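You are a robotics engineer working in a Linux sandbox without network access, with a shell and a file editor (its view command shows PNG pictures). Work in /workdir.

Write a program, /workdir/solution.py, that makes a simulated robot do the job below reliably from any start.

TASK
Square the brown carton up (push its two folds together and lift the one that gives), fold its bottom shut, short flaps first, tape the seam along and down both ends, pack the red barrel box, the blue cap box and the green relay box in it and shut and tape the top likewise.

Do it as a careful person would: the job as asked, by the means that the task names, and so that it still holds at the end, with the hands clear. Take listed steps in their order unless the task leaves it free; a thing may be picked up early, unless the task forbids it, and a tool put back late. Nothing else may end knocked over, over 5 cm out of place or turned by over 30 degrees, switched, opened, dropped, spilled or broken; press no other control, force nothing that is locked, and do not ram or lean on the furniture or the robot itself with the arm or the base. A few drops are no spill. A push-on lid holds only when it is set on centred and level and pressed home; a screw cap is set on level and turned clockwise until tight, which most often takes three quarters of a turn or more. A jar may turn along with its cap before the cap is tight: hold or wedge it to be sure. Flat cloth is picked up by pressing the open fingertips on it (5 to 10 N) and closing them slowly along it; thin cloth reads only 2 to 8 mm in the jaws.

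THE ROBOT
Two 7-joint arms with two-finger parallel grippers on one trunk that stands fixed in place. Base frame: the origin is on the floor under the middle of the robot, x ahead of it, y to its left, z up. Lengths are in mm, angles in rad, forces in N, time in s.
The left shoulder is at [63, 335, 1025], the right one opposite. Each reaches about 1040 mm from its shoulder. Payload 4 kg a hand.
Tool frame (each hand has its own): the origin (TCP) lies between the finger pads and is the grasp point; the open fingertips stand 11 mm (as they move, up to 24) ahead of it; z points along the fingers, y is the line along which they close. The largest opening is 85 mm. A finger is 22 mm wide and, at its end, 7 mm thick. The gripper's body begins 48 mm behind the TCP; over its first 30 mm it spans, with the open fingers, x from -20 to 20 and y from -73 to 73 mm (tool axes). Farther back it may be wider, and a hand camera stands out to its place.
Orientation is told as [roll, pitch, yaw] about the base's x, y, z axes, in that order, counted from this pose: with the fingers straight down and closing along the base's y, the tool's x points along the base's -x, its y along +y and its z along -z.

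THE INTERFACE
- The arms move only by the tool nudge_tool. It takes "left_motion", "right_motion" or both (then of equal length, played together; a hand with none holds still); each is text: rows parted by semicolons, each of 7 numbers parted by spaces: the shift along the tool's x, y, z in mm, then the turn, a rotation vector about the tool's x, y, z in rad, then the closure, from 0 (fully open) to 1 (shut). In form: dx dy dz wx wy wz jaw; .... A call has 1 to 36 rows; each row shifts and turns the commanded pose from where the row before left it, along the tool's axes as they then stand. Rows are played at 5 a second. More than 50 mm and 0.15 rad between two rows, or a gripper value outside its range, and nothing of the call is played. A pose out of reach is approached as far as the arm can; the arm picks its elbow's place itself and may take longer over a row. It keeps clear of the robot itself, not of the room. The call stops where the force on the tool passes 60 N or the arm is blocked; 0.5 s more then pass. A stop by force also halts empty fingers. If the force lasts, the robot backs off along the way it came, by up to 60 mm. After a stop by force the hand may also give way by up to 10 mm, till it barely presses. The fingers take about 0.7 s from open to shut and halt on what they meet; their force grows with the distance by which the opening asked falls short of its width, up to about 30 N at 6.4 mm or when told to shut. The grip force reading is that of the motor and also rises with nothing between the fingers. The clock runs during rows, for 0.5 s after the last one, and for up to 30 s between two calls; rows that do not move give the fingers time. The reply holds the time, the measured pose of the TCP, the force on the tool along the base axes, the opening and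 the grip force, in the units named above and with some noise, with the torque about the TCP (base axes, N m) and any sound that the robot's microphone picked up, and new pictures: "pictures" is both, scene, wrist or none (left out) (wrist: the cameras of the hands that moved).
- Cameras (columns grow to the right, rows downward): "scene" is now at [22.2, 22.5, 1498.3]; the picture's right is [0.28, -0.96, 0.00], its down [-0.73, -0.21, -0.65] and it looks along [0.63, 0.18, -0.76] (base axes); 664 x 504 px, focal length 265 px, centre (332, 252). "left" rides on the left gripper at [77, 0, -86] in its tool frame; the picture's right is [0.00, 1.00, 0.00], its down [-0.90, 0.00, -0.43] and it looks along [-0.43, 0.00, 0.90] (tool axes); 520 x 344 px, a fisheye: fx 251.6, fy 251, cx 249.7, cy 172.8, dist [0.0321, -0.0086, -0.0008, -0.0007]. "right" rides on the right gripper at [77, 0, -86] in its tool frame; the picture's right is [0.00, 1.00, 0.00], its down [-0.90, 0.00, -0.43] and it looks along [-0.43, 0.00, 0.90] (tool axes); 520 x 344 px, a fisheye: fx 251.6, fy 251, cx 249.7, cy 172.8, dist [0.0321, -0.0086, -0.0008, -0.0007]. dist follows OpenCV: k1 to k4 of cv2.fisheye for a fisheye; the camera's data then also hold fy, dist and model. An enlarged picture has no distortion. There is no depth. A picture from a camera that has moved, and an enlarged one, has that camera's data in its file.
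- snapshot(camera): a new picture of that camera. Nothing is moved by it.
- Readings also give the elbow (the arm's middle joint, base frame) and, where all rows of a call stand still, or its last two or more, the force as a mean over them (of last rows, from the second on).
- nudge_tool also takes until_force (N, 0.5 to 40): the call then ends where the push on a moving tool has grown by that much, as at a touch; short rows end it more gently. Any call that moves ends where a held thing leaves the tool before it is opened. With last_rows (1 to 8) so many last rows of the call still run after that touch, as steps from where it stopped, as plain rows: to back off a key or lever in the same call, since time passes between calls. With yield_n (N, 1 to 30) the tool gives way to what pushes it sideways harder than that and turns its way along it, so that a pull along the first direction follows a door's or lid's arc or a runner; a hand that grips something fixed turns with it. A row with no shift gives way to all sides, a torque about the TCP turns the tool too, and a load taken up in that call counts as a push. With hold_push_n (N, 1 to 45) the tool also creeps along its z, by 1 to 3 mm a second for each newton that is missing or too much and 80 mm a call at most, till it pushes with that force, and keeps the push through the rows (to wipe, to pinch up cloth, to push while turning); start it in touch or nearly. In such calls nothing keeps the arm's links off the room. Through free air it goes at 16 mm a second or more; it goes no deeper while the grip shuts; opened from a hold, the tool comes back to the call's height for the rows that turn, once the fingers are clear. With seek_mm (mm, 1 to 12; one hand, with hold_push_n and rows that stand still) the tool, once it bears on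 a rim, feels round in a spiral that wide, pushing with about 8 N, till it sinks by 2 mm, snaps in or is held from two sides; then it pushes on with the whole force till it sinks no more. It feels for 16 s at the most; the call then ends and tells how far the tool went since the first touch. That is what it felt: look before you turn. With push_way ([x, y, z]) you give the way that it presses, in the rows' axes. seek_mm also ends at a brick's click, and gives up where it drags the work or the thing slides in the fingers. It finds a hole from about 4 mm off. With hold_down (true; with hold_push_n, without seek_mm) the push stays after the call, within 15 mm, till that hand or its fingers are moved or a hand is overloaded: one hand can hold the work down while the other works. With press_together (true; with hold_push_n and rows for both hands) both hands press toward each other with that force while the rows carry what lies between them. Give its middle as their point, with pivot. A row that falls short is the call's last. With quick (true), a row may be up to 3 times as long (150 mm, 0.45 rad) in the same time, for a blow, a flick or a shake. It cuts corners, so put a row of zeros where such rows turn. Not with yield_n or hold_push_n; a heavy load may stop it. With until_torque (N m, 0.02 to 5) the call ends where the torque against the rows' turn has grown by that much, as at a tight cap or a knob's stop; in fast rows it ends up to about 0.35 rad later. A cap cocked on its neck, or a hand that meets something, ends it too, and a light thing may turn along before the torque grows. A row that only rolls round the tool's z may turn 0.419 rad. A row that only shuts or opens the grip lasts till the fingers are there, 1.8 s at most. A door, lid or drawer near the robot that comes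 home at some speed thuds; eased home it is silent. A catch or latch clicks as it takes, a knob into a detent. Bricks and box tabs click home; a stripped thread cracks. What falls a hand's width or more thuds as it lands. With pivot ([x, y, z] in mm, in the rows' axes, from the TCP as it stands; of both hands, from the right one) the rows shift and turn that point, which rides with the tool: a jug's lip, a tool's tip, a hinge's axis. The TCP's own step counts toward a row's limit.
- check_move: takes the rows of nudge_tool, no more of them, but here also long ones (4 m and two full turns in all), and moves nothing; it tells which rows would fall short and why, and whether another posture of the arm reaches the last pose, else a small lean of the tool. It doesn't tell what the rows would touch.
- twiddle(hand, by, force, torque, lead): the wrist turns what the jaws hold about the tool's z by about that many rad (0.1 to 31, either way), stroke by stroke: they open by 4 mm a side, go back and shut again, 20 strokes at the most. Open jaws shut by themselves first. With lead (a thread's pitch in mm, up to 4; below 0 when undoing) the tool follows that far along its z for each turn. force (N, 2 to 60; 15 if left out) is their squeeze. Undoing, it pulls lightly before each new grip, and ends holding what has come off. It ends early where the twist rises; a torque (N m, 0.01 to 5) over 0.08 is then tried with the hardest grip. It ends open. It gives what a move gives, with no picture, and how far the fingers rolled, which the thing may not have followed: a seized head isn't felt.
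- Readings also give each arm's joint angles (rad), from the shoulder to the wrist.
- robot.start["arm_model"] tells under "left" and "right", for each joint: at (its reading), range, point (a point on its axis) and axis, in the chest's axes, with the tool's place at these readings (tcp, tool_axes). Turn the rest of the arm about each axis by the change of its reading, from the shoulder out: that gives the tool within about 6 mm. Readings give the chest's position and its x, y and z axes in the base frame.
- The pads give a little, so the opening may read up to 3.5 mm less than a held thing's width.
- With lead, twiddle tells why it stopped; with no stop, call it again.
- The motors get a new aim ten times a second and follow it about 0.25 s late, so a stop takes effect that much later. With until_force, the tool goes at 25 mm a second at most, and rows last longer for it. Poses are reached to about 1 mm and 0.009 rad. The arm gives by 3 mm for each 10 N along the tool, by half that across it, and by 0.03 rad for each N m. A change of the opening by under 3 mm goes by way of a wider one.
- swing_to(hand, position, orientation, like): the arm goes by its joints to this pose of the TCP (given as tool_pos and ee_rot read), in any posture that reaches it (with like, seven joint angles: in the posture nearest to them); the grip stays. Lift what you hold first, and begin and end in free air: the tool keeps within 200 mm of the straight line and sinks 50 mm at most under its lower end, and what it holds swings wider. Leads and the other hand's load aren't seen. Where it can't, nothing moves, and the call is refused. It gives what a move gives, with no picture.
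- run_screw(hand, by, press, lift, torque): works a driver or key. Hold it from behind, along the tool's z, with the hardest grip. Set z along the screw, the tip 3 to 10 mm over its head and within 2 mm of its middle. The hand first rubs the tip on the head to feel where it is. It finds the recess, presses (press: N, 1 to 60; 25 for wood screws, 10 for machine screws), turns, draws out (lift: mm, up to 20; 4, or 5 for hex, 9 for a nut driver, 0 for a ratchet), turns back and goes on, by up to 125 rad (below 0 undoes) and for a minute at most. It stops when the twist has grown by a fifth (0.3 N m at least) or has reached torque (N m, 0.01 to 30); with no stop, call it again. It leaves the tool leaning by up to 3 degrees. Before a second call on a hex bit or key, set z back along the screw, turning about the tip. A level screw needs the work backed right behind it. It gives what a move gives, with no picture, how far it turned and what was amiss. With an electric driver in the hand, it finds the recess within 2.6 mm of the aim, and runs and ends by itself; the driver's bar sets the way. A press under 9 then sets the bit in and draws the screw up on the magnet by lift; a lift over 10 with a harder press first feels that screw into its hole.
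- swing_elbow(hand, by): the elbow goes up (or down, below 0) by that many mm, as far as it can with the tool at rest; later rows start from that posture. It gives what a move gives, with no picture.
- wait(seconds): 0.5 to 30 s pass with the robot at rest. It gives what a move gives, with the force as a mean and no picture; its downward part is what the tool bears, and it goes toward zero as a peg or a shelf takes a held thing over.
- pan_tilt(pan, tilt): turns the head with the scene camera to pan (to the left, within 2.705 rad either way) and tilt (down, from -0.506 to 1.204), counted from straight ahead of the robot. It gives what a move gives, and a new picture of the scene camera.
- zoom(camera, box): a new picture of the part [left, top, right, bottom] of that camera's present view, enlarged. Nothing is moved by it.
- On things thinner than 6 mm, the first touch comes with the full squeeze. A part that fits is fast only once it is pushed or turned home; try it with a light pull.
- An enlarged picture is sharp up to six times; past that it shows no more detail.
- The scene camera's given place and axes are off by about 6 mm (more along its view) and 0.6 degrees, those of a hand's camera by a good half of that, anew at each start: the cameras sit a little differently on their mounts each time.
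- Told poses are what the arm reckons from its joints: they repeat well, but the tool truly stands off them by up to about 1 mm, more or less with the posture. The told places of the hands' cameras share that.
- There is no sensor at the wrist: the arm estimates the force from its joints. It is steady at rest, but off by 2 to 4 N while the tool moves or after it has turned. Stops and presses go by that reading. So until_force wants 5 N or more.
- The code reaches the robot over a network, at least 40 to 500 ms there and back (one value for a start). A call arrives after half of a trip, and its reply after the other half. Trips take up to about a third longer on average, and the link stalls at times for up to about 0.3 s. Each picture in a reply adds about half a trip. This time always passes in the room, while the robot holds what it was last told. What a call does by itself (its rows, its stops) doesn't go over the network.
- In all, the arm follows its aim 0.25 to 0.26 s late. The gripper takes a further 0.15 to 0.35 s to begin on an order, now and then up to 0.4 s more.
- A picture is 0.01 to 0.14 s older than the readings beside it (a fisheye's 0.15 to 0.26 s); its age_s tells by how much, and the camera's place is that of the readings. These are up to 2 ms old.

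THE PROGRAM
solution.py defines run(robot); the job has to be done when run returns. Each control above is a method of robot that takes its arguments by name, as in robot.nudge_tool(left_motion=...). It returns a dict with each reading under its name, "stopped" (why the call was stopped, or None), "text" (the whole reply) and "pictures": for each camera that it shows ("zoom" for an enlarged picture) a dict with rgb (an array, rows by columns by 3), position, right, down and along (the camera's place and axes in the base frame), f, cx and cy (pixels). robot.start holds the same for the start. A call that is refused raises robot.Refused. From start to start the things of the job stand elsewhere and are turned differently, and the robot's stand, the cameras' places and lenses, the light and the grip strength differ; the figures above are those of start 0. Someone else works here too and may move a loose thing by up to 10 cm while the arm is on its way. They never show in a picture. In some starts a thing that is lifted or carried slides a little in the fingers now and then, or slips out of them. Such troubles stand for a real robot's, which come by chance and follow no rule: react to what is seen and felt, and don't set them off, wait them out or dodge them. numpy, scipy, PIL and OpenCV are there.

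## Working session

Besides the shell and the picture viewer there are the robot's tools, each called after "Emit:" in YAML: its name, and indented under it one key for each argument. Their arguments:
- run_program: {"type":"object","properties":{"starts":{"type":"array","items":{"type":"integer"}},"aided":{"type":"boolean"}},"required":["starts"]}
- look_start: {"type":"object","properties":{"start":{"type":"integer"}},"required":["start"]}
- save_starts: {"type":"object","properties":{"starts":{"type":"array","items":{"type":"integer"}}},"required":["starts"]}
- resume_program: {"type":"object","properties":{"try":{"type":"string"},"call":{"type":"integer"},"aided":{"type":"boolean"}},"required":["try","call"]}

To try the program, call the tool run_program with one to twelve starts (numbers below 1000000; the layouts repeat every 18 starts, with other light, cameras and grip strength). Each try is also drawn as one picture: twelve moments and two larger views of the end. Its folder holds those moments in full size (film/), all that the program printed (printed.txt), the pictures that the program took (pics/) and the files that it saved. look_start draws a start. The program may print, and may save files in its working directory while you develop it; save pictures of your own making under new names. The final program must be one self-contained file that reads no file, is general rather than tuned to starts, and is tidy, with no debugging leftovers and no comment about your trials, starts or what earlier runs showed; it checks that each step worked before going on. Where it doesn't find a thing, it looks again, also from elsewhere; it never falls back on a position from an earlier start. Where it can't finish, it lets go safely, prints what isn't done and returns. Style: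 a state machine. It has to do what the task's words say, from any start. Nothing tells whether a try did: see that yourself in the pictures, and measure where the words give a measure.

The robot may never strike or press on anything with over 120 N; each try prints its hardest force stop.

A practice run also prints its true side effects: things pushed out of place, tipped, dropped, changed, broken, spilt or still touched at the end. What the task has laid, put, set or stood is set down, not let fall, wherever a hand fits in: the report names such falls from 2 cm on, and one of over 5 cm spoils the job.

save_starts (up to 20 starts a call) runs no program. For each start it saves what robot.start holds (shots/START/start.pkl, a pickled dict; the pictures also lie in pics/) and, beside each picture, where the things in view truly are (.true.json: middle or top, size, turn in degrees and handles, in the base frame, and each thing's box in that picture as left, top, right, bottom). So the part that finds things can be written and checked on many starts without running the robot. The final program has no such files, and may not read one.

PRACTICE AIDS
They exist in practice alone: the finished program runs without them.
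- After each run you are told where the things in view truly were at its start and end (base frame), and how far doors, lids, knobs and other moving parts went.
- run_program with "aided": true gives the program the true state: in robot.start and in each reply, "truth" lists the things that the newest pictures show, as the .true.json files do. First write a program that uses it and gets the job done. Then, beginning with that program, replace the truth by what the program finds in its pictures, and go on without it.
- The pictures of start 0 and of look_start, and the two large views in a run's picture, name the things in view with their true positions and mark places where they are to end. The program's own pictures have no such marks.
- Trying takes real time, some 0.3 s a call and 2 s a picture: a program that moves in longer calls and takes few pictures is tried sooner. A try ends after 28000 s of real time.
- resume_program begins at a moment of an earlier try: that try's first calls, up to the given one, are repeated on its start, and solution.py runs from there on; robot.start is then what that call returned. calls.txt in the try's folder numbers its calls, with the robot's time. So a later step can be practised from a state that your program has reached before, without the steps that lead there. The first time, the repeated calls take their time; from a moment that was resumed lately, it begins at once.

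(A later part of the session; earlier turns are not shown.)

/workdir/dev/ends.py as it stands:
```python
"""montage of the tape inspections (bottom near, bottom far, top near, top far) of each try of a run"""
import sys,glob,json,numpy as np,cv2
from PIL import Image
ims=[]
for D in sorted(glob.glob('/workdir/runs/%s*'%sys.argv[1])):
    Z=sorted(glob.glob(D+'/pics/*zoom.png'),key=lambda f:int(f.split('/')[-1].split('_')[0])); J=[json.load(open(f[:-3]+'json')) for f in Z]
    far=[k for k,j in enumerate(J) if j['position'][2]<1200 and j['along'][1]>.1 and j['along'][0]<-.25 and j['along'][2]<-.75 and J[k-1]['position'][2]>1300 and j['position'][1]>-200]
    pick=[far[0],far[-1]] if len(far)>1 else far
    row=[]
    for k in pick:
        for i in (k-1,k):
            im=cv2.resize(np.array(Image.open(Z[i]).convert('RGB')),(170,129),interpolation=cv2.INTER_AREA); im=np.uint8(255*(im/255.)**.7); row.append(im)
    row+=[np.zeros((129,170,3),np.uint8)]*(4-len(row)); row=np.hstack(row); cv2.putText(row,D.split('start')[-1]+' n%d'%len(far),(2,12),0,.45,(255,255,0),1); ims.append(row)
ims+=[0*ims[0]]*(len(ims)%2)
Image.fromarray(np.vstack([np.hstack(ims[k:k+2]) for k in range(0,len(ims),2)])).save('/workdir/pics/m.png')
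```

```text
truly, at the start (base frame, mm): brown carton middle [626.0, -5.0, 742.0], turned -74.0 degrees; red barrel box middle [527.0, 199.0, 755.0], turned -140.0 degrees; brown carton inside top [586.0, -16.0, 818.0], turned -74.0 degrees; blue cap box middle [683.0, 193.0, 758.0], turned 76.0 degrees; green relay box middle [681.0, 364.0, 756.0], turned 117.0 degrees; brown carton back bottom flap middle [583.0, -172.0, 751.0], turned to 0.0 degrees (shut 90.0, open 0.0); brown carton front bottom flap middle [543.0, -28.0, 742.0], turned to 0.0 degrees (shut 90.0, open 0.0); brown carton left bottom flap middle [537.0, 7.0, 748.0], turned to 0.0 degrees (shut 90.0, open 0.0); brown carton back wall middle [666.0, -149.0, 751.0], turned to 178.0 degrees (shut 90.0, open 0.0); brown carton left wall middle [617.0, 29.0, 748.0], turned to 2.0 degrees (shut 90.0, open 0.0); brown carton left top flap middle [696.0, 51.0, 748.0], turned to 0.0 degrees (shut 90.0, open 0.0); brown carton back top flap middle [749.0, -126.0, 751.0], turned to 0.0 degrees (shut 90.0, open 0.0); brown carton front top flap middle [709.0, 19.0, 742.0], turned to 0.0 degrees (shut 90.0, open 0.0)
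truly, at the end (base frame, mm): brown carton middle [586.0, -7.0, 790.0], turned -9.0 degrees; red barrel box middle [496.0, -67.0, 762.0], turned 82.0 degrees; brown carton inside top [574.0, -83.0, 748.0], turned -9.0 degrees; blue cap box middle [652.0, -93.0, 765.0], turned -101.0 degrees; green relay box middle [573.0, -81.0, 760.0], turned -100.0 degrees; brown carton back top flap middle [567.0, -121.0, 838.0], turned to 90.2 degrees (shut 90.0, open 0.0); brown carton back wall middle [560.0, -158.0, 790.0], turned to 89.8 degrees (shut 90.0, open 0.0); brown carton left top flap middle [501.0, -71.0, 834.0], turned to 90.0 degrees (shut 90.0, open 0.0); red tape gun middle [666.0, -379.0, 769.0], turned 9.0 degrees; brown carton left wall middle [463.0, -65.0, 790.0], turned to 90.2 degrees (shut 90.0, open 0.0); brown carton right top flap middle [646.0, -94.0, 834.0], turned to 90.0 degrees (shut 90.0, open 0.0); brown carton front top flap middle [580.0, -45.0, 838.0], turned to 90.3 degrees (shut 90.0, open 0.0); brown carton back bottom flap middle [567.0, -121.0, 742.0], turned to 90.0 degrees (shut 90.0, open 0.0); brown carton left bottom flap middle [501.0, -71.0, 745.0], turned to 89.7 degrees (shut 90.0, open 0.0)
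truly, parts that move: brown carton back bottom flap turns from 90 (shut) to 0 (open) degrees: 0 at the start, -0.2 to 90.4 on the way, 90 at the end; brown carton front bottom flap turns from 90 (shut) to 0 (open) degrees: 0 at the start, -0.1 to 90.4 on the way, 90 at the end; brown carton left bottom flap turns from 90 (shut) to 0 (open) degrees: 0 at the start, -0.3 to 150.6 on the way, 89.7 at the end; brown carton back wall turns from 90 (shut) to 0 (open) degrees: 178 at the start, 45.5 to 178 on the way, 89.8 at the end; brown carton left wall turns from 90 (shut) to 0 (open) degrees: 2 at the start, 2 to 134.6 on the way, 90.2 at the end; brown carton left top flap turns from 90 (shut) to 0 (open) degrees: 0 at the start, 0 to 124.9 on the way, 90 at the end; brown carton back top flap turns from 90 (shut) to 0 (open) degrees: 0 at the start, -1.1 to 90.4 on the way, 90.2 at the end; brown carton front top flap turns from 90 (shut) to 0 (open) degrees: 0 at the start, -2.1 to 90.3 on the way, 90.3 at the end

start 7211: the program ran to its end; ended at 1239 s after 501 calls; force stops 0; side effects: none; picture: runs/099_start7211/film.png
truly, at the start (base frame, mm): brown carton middle [575.0, 83.0, 742.0], turned -88.0 degrees; red barrel box middle [414.0, 363.0, 755.0], turned 124.0 degrees; brown carton inside top [533.0, 82.0, 818.0], turned -88.0 degrees; blue cap box middle [538.0, 273.0, 758.0], turned -45.0 degrees; green relay box middle [631.0, 391.0, 756.0], turned 80.0 degrees; brown carton back bottom flap middle [493.0, -69.0, 751.0], turned to 0.0 degrees (shut 90.0, open 0.0); brown carton front bottom flap middle [489.0, 81.0, 742.0], turned to 0.0 degrees (shut 90.0, open 0.0); brown carton left bottom flap middle [492.0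, 116.0, 748.0], turned to 0.0 degrees (shut 90.0, open 0.0); brown carton back wall middle [580.0, -67.0, 751.0], turned to 178.0 degrees (shut 90.0, open 0.0); brown carton left wall middle [574.0, 118.0, 748.0], turned to 2.0 degrees (shut 90.0, open 0.0); brown carton back top flap middle [666.0, -64.0, 751.0], turned to 0.0 degrees (shut 90.0, open 0.0); brown carton front top flap middle [662.0, 86.0, 742.0], turned to 0.0 degrees (shut 90.0, open 0.0); brown carton left top flap middle [657.0, 121.0, 748.0], turned to 0.0 degrees (shut 90.0, open 0.0)
truly, at the end (base frame, mm): brown carton middle [465.0, 32.0, 790.0], turned 6.0 degrees; red barrel box middle [398.0, -50.0, 762.0], turned -82.0 degrees; brown carton inside top [474.0, -45.0, 748.0], turned 6.0 degrees; blue cap box middle [555.0, -32.0, 765.0], turned -85.0 degrees; green relay box middle [476.0, -45.0, 760.0], turned -83.0 degrees; red tape gun middle [561.0, -329.0, 769.0], turned 11.0 degrees; brown carton back top flap middle [482.0, -83.0, 838.0], turned to 90.2 degrees (shut 90.0, open 0.0); brown carton back wall middle [486.0, -121.0, 790.0], turned to 91.3 degrees (shut 90.0, open 0.0); brown carton left top flap middle [402.0, -52.0, 834.0], turned to 90.0 degrees (shut 90.0, open 0.0); wide-bore barrel middle [550.0, -560.0, 752.0], turned -90.0 degrees; brown carton right top flap middle [549.0, -37.0, 834.0], turned to 90.0 degrees (shut 90.0, open 0.0); brown carton left wall middle [365.0, -57.0, 790.0], turned to 88.7 degrees (shut 90.0, open 0.0); brown carton front top flap middle [470.0, -6.0, 838.0], turned to 90.3 degrees (shut 90.0, open 0.0); brown carton back bottom flap middle [482.0, -83.0, 742.0], turned to 90.0 degrees (shut 90.0, open 0.0); wide-bore barrel middle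 [480.0, -630.0, 752.0], turned -10.0 degrees
truly, parts that move: brown carton back bottom flap turns from 90 (shut) to 0 (open) degrees: 0 at the start, -0.3 to 90.4 on the way, 90 at the end; brown carton front bottom flap turns from 90 (shut) to 0 (open) degrees: 0 at the start, 0 to 90.4 on the way, 90 at the end; brown carton left bottom flap turns from 90 (shut) to 0 (open) degrees: 0 at the start, -0.4 to 149.2 on the way, 89.7 at the end; brown carton back wall turns from 90 (shut) to 0 (open) degrees: 178 at the start, 45 to 178 on the way, 91.3 at the end; brown carton left wall turns from 90 (shut) to 0 (open) degrees: 2 at the start, 2 to 135 on the way, 88.7 at the end; brown carton back top flap turns from 90 (shut) to 0 (open) degrees: 0 at the start, -1.5 to 90.3 on the way, 90.2 at the end; brown carton front top flap turns from 90 (shut) to 0 (open) degrees: 0 at the start, -2 to 90.3 on the way, 90.3 at the end; brown carton left top flap turns from 90 (shut) to 0 (open) degrees: 0 at the start, 0 to 126.4 on the way, 90 at the end
tape: the tape gun has slid in the fingers
inspect_tape: the top is not wholly taped

start 7214: the program ran to its end; ended at 1210 s after 523 calls; force stops 0; side effects: none; picture: runs/099_start7214/film.png
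truly, at the start (base frame, mm): brown carton middle [458.0, -50.0, 742.0], turned -99.0 degrees; red barrel box middle [501.0, 179.0, 755.0], turned 8.0 degrees; brown carton inside top [417.0, -44.0, 818.0], turned -99.0 degrees; blue cap box middle [470.0, 330.0, 758.0], turned 57.0 degrees; green relay box middle [652.0, 195.0, 756.0], turned 164.0 degrees; brown carton back top flap middle [520.0, -212.0, 751.0], turned to 0.0 degrees (shut 90.0, open 0.0); brown carton back wall middle [435.0, -198.0, 751.0], turned to 178.0 degrees (shut 90.0, open 0.0); brown carton front top flap middle [544.0, -64.0, 742.0], turned to 0.0 degrees (shut 90.0, open 0.0); brown carton left top flap middle [545.0, -29.0, 748.0], turned to 0.0 degrees (shut 90.0, open 0.0); brown carton left wall middle [464.0, -16.0, 748.0], turned to 2.0 degrees (shut 90.0, open 0.0); brown carton back bottom flap middle [349.0, -185.0, 751.0], turned to 0.0 degrees (shut 90.0, open 0.0); leaflet middle [772.0, -105.0, 873.0], turned -86.0 degrees; brown carton front bottom flap middle [373.0, -37.0, 742.0], turned to 0.0 degrees (shut 90.0, open 0.0); brown carton left bottom flap middle [383.0, -3.0, 748.0], turned to 0.0 degrees (shut 90.0, open 0.0); red tape gun middle [459.0, -431.0, 769.0], turned 10.0 degrees
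truly, at the end (base frame, mm): brown carton middle [312.0, -5.0, 790.0], turned 31.0 degrees; red barrel box middle [286.0, -112.0, 762.0], turned -57.0 degrees; brown carton inside top [352.0, -70.0, 748.0], turned 31.0 degrees; blue cap box middle [421.0, -30.0, 765.0], turned -60.0 degrees; green relay box middle [353.0, -71.0, 760.0], turned 122.0 degrees; red tape gun middle [460.0, -431.0, 769.0], turned 10.0 degrees; brown carton back top flap middle [376.0, -110.0, 861.0], turned to 52.8 degrees (shut 90.0, open 0.0); brown carton back wall middle [391.0, -136.0, 790.0], turned to 89.9 degrees (shut 90.0, open 0.0); brown carton left top flap middle [289.0, -109.0, 836.0], turned to 87.3 degrees (shut 90.0, open 0.0); brown carton front top flap middle [328.0, -31.0, 861.0], turned to 52.7 degrees (shut 90.0, open 0.0); brown carton right top flap middle [415.0, -32.0, 836.0], turned to 87.3 degrees (shut 90.0, open 0.0); brown carton left wall middle [256.0, -129.0, 790.0], turned to 90.1 degrees (shut 90.0, open 0.0); brown carton back bottom flap middle [372.0, -104.0, 742.0], turned to 90.0 degrees (shut 90.0, open 0.0); brown carton left bottom flap middle [289.0, -109.0, 745.0], turned to 89.7 degrees (shut 90.0, open 0.0)
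truly, parts that move: brown carton back top flap turns from 90 (shut) to 0 (open) degrees: 0 at the start, -1.3 to 90.3 on the way, 52.8 at the end; brown carton back wall turns from 90 (shut) to 0 (open) degrees: 178 at the start, 45 to 178 on the way, 89.9 at the end; brown carton front top flap turns from 90 (shut) to 0 (open) degrees: 0 at the start, -2.7 to 90.3 on the way, 52.7 at the end; brown carton left top flap turns from 90 (shut) to 0 (open) degrees: 0 at the start, 0 to 126 on the way, 87.3 at the end; brown carton left wall turns from 90 (shut) to 0 (open) degrees: 2 at the start, 2 to 135 on the way, 90.1 at the end; brown carton back bottom flap turns from 90 (shut) to 0 (open) degrees: 0 at the start, -0.1 to 90.5 on the way, 90 at the end; brown carton front bottom flap turns from 90 (shut) to 0 (open) degrees: 0 at the start, 0 to 90.6 on the way, 90 at the end; brown carton left bottom flap turns from 90 (shut) to 0 (open) degrees: 0 at the start, 0 to 143 on the way, 89.7 at the end
tape: the load slipped out of the right hand
inspect_tape: the top is not wholly taped
take_gun: the left hand fell short of its pose
recover: stopped in row 5 (left hand): the arm was blocked (upper arm on something outside); the commanded pose is now the measured one
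recover: stopped in row 5 (left hand): the arm was blocked (upper arm on something outside); the commanded pose is now the measured one
recover: stopped in row 3 (left hand): the arm was blocked (upper arm on something outside); the commanded pose is now the measured one
recover: stopped in row 3 (left hand): the arm was blocked (upper arm on something outside); the commanded pose is now the measured one
Not done: tape the top

start 7215: the program ran to its end; ended at 1419 s after 542 calls; force stops 0; side effects: none; picture: runs/099_start7215/film.png
truly, at the start (base frame, mm): brown carton middle [580.0, 37.0, 742.0], turned -104.0 degrees; red barrel box middle [504.0, 275.0, 755.0], turned -138.0 degrees; brown carton inside top [539.0, 47.0, 818.0], turned -104.0 degrees; blue cap box middle [727.0, 192.0, 758.0], turned -81.0 degrees; green relay box middle [621.0, 336.0, 756.0], turned 100.0 degrees; brown carton back bottom flap middle [460.0, -87.0, 751.0], turned to 0.0 degrees (shut 90.0, open 0.0); brown carton back wall middle [543.0, -108.0, 751.0], turned to 178.0 degrees (shut 90.0, open 0.0); brown carton front bottom flap middle [496.0, 58.0, 742.0], turned to 0.0 degrees (shut 90.0, open 0.0); brown carton back top flap middle [627.0, -130.0, 751.0], turned to 0.0 degrees (shut 90.0, open 0.0); brown carton left bottom flap middle [509.0, 91.0, 748.0], turned to 0.0 degrees (shut 90.0, open 0.0); brown carton left wall middle [589.0, 71.0, 748.0], turned to 2.0 degrees (shut 90.0, open 0.0); brown carton front top flap middle [664.0, 16.0, 742.0], turned to 0.0 degrees (shut 90.0, open 0.0); brown carton left top flap middle [669.0, 51.0, 748.0], turned to 0.0 degrees (shut 90.0, open 0.0); red tape gun middle [559.0, -431.0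, 769.0], turned 10.0 degrees
truly, at the end (base frame, mm): brown carton middle [462.0, 1.0, 790.0], turned 7.0 degrees; red barrel box middle [395.0, -85.0, 762.0], turned 99.0 degrees; brown carton inside top [472.0, -75.0, 748.0], turned 7.0 degrees; blue cap box middle [552.0, -65.0, 765.0], turned 96.0 degrees; green relay box middle [473.0, -77.0, 760.0], turned -83.0 degrees; brown carton back top flap middle [477.0, -113.0, 838.0], turned to 90.2 degrees (shut 90.0, open 0.0); brown carton back wall middle [482.0, -151.0, 790.0], turned to 90.4 degrees (shut 90.0, open 0.0); red tape gun middle [560.0, -432.0, 769.0], turned 10.0 degrees; brown carton left top flap middle [399.0, -83.0, 834.0], turned to 90.0 degrees (shut 90.0, open 0.0); brown carton right top flap middle [545.0, -66.0, 834.0], turned to 90.0 degrees (shut 90.0, open 0.0); brown carton front top flap middle [467.0, -36.0, 838.0], turned to 90.3 degrees (shut 90.0, open 0.0); brown carton left wall middle [361.0, -88.0, 790.0], turned to 89.6 degrees (shut 90.0, open 0.0); brown carton back bottom flap middle [477.0, -113.0, 742.0], turned to 90.0 degrees (shut 90.0, open 0.0); brown carton left bottom flap middle [399.0, -83.0, 745.0], turned to 89.7 degrees (shut 90.0, open 0.0); brown carton right wall middle [583.0, -61.0, 790.0], turned to 89.6 degrees (shut 90.0, open 0.0)
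truly, parts that move: brown carton back bottom flap turns from 90 (shut) to 0 (open) degrees: 0 at the start, 0 to 90.4 on the way, 90 at the end; brown carton back wall turns from 90 (shut) to 0 (open) degrees: 178 at the start, 45 to 178 on the way, 90.4 at the end; brown carton front bottom flap turns from 90 (shut) to 0 (open) degrees: 0 at the start, -0.1 to 90.4 on the way, 90.1 at the end; brown carton back top flap turns from 90 (shut) to 0 (open) degrees: 0 at the start, -1.5 to 90.3 on the way, 90.2 at the end; brown carton left bottom flap turns from 90 (shut) to 0 (open) degrees: 0 at the start, 0 to 149.1 on the way, 89.7 at the end; brown carton left wall turns from 90 (shut) to 0 (open) degrees: 2 at the start, 2 to 135 on the way, 89.6 at the end; brown carton front top flap turns from 90 (shut) to 0 (open) degrees: 0 at the start, -2.4 to 90.3 on the way, 90.3 at the end; brown carton left top flap turns from 90 (shut) to 0 (open) degrees: 0 at the start, 0 to 126.5 on the way, 90 at the end
take_gun: the load slipped out of the right hand
inspect_tape: the bottom is not wholly taped
lay_gun_down: the load slipped out of the right hand

start 7216: the program ran to its end; ended at 1464 s after 550 calls; force stops 0; side effects: none; picture: runs/099_start7216/film.png
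truly, at the start (base frame, mm): brown carton middle [531.0, 34.0, 742.0], turned -111.0 degrees; red barrel box middle [466.0, 266.0, 755.0], turned 100.0 degrees; brown carton inside top [492.0, 49.0, 818.0], turned -111.0 degrees; blue cap box middle [579.0, 229.0, 758.0], turned -95.0 degrees; green relay box middle [692.0, 207.0, 756.0], turned -34.0 degrees; brown carton back top flap middle [558.0, -137.0, 751.0], turned to 0.0 degrees (shut 90.0, open 0.0); brown carton back wall middle [478.0, -106.0, 751.0], turned to 178.0 degrees (shut 90.0, open 0.0); brown carton back bottom flap middle [397.0, -75.0, 751.0], turned to 0.0 degrees (shut 90.0, open 0.0); brown carton front top flap middle [612.0, 3.0, 742.0], turned to 0.0 degrees (shut 90.0, open 0.0); brown carton left top flap middle [621.0, 37.0, 748.0], turned to 0.0 degrees (shut 90.0, open 0.0); brown carton left wall middle [544.0, 67.0, 748.0], turned to 2.0 degrees (shut 90.0, open 0.0); brown carton front bottom flap middle [451.0, 65.0, 742.0], turned to 0.0 degrees (shut 90.0, open 0.0); brown carton left bottom flap middle [467.0, 97.0, 748.0], turned to 0.0 degrees (shut 90.0, open 0.0); leaflet middle [862.0, -48.0, 873.0], turned -87.0 degrees; red tape gun middle [559.0, -431.0, 769.0], turned 10.0 degrees
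truly, at the end (base frame, mm): brown carton middle [466.0, -11.0, 790.0], turned 7.0 degrees; red barrel box middle [398.0, -95.0, 762.0], turned -80.0 degrees; brown carton inside top [476.0, -88.0, 748.0], turned 7.0 degrees; blue cap box middle [555.0, -76.0, 765.0], turned 97.0 degrees; brown carton back top flap middle [477.0, -126.0, 838.0], turned to 90.2 degrees (shut 90.0, open 0.0); brown carton back wall middle [482.0, -164.0, 790.0], turned to 88.7 degrees (shut 90.0, open 0.0); brown carton left top flap middle [401.0, -98.0, 834.0], turned to 90.0 degrees (shut 90.0, open 0.0); red tape gun middle [560.0, -426.0, 769.0], turned 10.0 degrees; brown carton right top flap middle [547.0, -78.0, 834.0], turned to 90.0 degrees (shut 90.0, open 0.0); brown carton front top flap middle [471.0, -49.0, 838.0], turned to 90.3 degrees (shut 90.0, open 0.0); brown carton left wall middle [363.0, -102.0, 790.0], turned to 91.3 degrees (shut 90.0, open 0.0); brown carton back bottom flap middle [477.0, -126.0, 742.0], turned to 90.0 degrees (shut 90.0, open 0.0); brown carton left bottom flap middle [401.0, -98.0, 745.0], turned to 89.7 degrees (shut 90.0, open 0.0); brown carton right wall middle [585.0, -74.0, 790.0], turned to 91.3 degrees (shut 90.0, open 0.0)
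truly, parts that move: brown carton back top flap turns from 90 (shut) to 0 (open) degrees: 0 at the start, -1.5 to 90.3 on the way, 90.2 at the end; brown carton back wall turns from 90 (shut) to 0 (open) degrees: 178 at the start, 45 to 178 on the way, 88.7 at the end; brown carton back bottom flap turns from 90 (shut) to 0 (open) degrees: 0 at the start, -0.3 to 90.5 on the way, 90 at the end; brown carton front top flap turns from 90 (shut) to 0 (open) degrees: 0 at the start, -3.2 to 90.3 on the way, 90.3 at the end; brown carton left top flap turns from 90 (shut) to 0 (open) degrees: 0 at the start, 0 to 127.2 on the way, 90 at the end; brown carton left wall turns from 90 (shut) to 0 (open) degrees: 2 at the start, 2 to 135 on the way, 91.3 at the end; brown carton front bottom flap turns from 90 (shut) to 0 (open) degrees: 0 at the start, -0.2 to 90.6 on the way, 90 at the end; brown carton left bottom flap turns from 90 (shut) to 0 (open) degrees: 0 at the start, -0.1 to 150.1 on the way, 89.7 at the end
inspect_tape: the bottom is not wholly taped

start 7218: the program ran to its end; ended at 1282 s after 499 calls; force stops 0; side effects: none; picture: runs/099_start7218/film.png
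truly, at the start (base frame, mm): brown carton middle [595.0, 85.0, 742.0], turned -90.0 degrees; red barrel box middle [557.0, 268.0, 755.0], turned 126.0 degrees; brown carton inside top [553.0, 85.0, 818.0], turned -90.0 degrees; blue cap box middle [609.0, 408.0, 758.0], turned -42.0 degrees; green relay box middle [746.0, 320.0, 756.0], turned -67.0 degrees; brown carton back bottom flap middle [509.0, -65.0, 751.0], turned to 0.0 degrees (shut 90.0, open 0.0); brown carton front bottom flap middle [509.0, 85.0, 742.0], turned to 0.0 degrees (shut 90.0, open 0.0); brown carton left bottom flap middle [513.0, 120.0, 748.0], turned to 0.0 degrees (shut 90.0, open 0.0); brown carton back wall middle [595.0, -65.0, 751.0], turned to 178.0 degrees (shut 90.0, open 0.0); brown carton left wall middle [595.0, 120.0, 748.0], turned to 2.0 degrees (shut 90.0, open 0.0); brown carton back top flap middle [681.0, -65.0, 751.0], turned to 0.0 degrees (shut 90.0, open 0.0); brown carton front top flap middle [681.0, 85.0, 742.0], turned to 0.0 degrees (shut 90.0, open 0.0); brown carton left top flap middle [677.0, 120.0, 748.0], turned to 0.0 degrees (shut 90.0, open 0.0)
truly, at the end (base frame, mm): brown carton middle [528.0, 33.0, 790.0], turned -2.0 degrees; red barrel box middle [448.0, -39.0, 762.0], turned -90.0 degrees; brown carton inside top [525.0, -43.0, 748.0], turned -2.0 degrees; blue cap box middle [606.0, -44.0, 765.0], turned -93.0 degrees; green relay box middle [527.0, -44.0, 760.0], turned 88.0 degrees; brown carton back top flap middle [526.0, -82.0, 838.0], turned to 90.2 degrees (shut 90.0, open 0.0); red tape gun middle [610.0, -332.0, 769.0], turned 10.0 degrees; brown carton back wall middle [525.0, -120.0, 790.0], turned to 91.0 degrees (shut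 90.0, open 0.0); brown carton left top flap middle [453.0, -40.0, 834.0], turned to 90.0 degrees (shut 90.0, open 0.0); brown carton left wall middle [415.0, -40.0, 790.0], turned to 89.0 degrees (shut 90.0, open 0.0); brown carton right top flap middle [600.0, -47.0, 834.0], turned to 90.0 degrees (shut 90.0, open 0.0); wide-bore barrel middle [600.0, -560.0, 752.0], turned -90.0 degrees; brown carton front top flap middle [527.0, -5.0, 838.0], turned to 90.3 degrees (shut 90.0, open 0.0); brown carton back bottom flap middle [526.0, -82.0, 742.0], turned to 90.0 degrees (shut 90.0, open 0.0)
truly, parts that move: brown carton back bottom flap turns from 90 (shut) to 0 (open) degrees: 0 at the start, -0.1 to 90.6 on the way, 90 at the end; brown carton front bottom flap turns from 90 (shut) to 0 (open) degrees: 0 at the start, -0.1 to 90.5 on the way, 90 at the end; brown carton left bottom flap turns from 90 (shut) to 0 (open) degrees: 0 at the start, -0.3 to 142.7 on the way, 89.7 at the end; brown carton back wall turns from 90 (shut) to 0 (open) degrees: 178 at the start, 45 to 178 on the way, 91 at the end; brown carton left wall turns from 90 (shut) to 0 (open) degrees: 2 at the start, 2 to 135 on the way, 89 at the end; brown carton back top flap turns from 90 (shut) to 0 (open) degrees: 0 at the start, -1.8 to 90.3 on the way, 90.2 at the end; brown carton front top flap turns from 90 (shut) to 0 (open) degrees: 0 at the start, -1.6 to 90.3 on the way, 90.3 at the end; brown carton left top flap turns from 90 (shut) to 0 (open) degrees: 0 at the start, 0 to 127.1 on the way, 90 at the end
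```

```bash
cd /workdir && ls && ls -d */ && ls tries 2>/dev/null | tail -20
```

```text
bak
dev
pics
runs
shots
solution.py
src
start0
bak/
dev/
pics/
runs/
shots/
src/
start0/
```

```bash
cd /workdir; ls runs | grep 099; python3 dev/legs.py 099; cat runs/099_start7214/printed.txt; tail -50 runs/099_start7214/calls.txt | cut -c1-220
```

```text
099_start7201
099_start7204
099_start7205
099_start7207
099_start7208
099_start7209
099_start7210
099_start7211
099_start7214
099_start7215
099_start7216
099_start7218
tape: the load slipped out of the right hand
inspect_tape: the top is not wholly taped
take_gun: the left hand fell short of its pose
recover: stopped in row 5 (left hand): the arm was blocked (upper arm on something outside); the commanded pose is now the measured one
recover: stopped in row 5 (left hand): the arm was blocked (upper arm on something outside); the commanded pose is now the measured one
recover: stopped in row 3 (left hand): the arm was blocked (upper arm on something outside); the commanded pose is now the measured one
recover: stopped in row 3 (left hand): the arm was blocked (upper arm on something outside); the commanded pose is now the measured one
Not done: tape the top
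474 1113.1 s nudge_tool
475 1114.7 s swing_elbow
476 1118.2 s nudge_tool
477 1119.5 s nudge_tool
478 1121.5 s nudge_tool
479 1128.3 s swing_to
480 1129.5 s nudge_tool
481 1129.5 s zoom
482 1129.7 s zoom
483 1129.9 s zoom
484 1130.5 s zoom
485 1134.6 s swing_to
486 1135.6 s nudge_tool
487 1141.9 s nudge_tool
488 1142.0 s zoom
489 1144.9 s nudge_tool
490 1146.2 s nudge_tool
491 1149.8 s nudge_tool
492 1151.2 s nudge_tool
493 1153.1 s nudge_tool
494 1157.5 s swing_to
495 1158.6 s nudge_tool
496 1158.7 s zoom
497 1158.9 s zoom
498 1159.5 s zoom
499 1159.8 s zoom
500 1160.0 s zoom
501 1166.3 s swing_to
502 1167.5 s nudge_tool
503 1172.0 s swing_to
504 1173.2 s nudge_tool
505 1174.5 s nudge_tool
506 1174.6 s zoom
507 1175.9 s nudge_tool
508 1177.5 s nudge_tool
509 1178.3 s swing_elbow
510 1179.2 s nudge_tool
511 1181.5 s nudge_tool
512 1183.8 s nudge_tool
513 1185.9 s nudge_tool
514 1188.0 s nudge_tool
515 1189.7 s nudge_tool
516 1192.1 s swing_elbow
517 1194.4 s nudge_tool
518 1195.6 s nudge_tool
519 1201.2 s swing_to
520 1202.5 s nudge_tool
521 1203.9 s nudge_tool
522 1208.3 s swing_to
523 1209.7 s nudge_tool
```

View /workdir/pics/m.png

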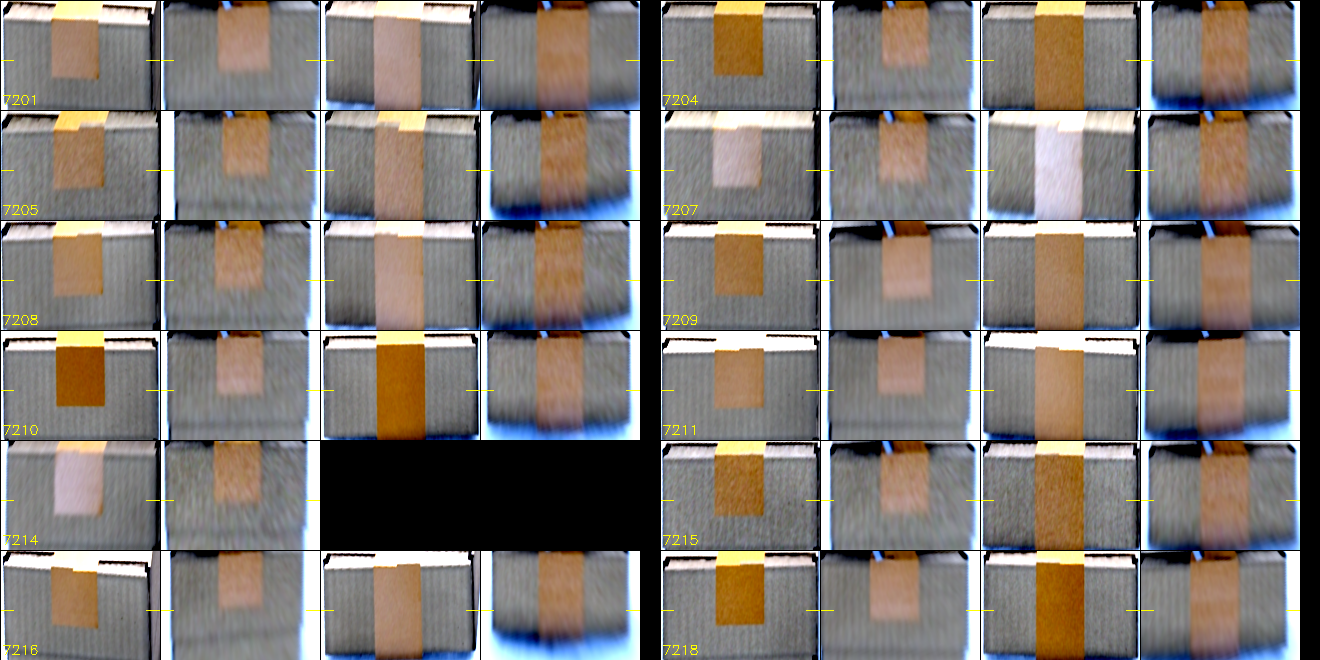

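```bash
cd /workdir && python3 dev/ends.py 099; ls runs/099_start7214 runs/099_start7214/film; ls runs/099_start7214/pics | tail -30
```

```text
runs/099_start7214:
calls.txt
film
film.png
pics
printed.txt
solution.py

runs/099_start7214/film:
00_0s.png
01_42s.png
02_76s.png
03_121s.png
04_186s.png
05_280s.png
06_441s.png
07_615s.png
08_765s.png
09_897s.png
10_1088s.png
11_1210s.png
516_scene.json
516_scene.png
517_zoom.json
517_zoom.png
518_zoom.json
518_zoom.png
522_zoom.json
522_zoom.png
532_zoom.json
532_zoom.png
533_zoom.json
533_zoom.png
534_zoom.json
534_zoom.png
535_zoom.json
535_zoom.png
539_zoom.json
539_zoom.png
548_zoom.json
548_zoom.png
549_zoom.json
549_zoom.png
550_zoom.json
550_zoom.png
551_zoom.json
551_zoom.png
552_zoom.json
552_zoom.png
558_zoom.json
558_zoom.png
```

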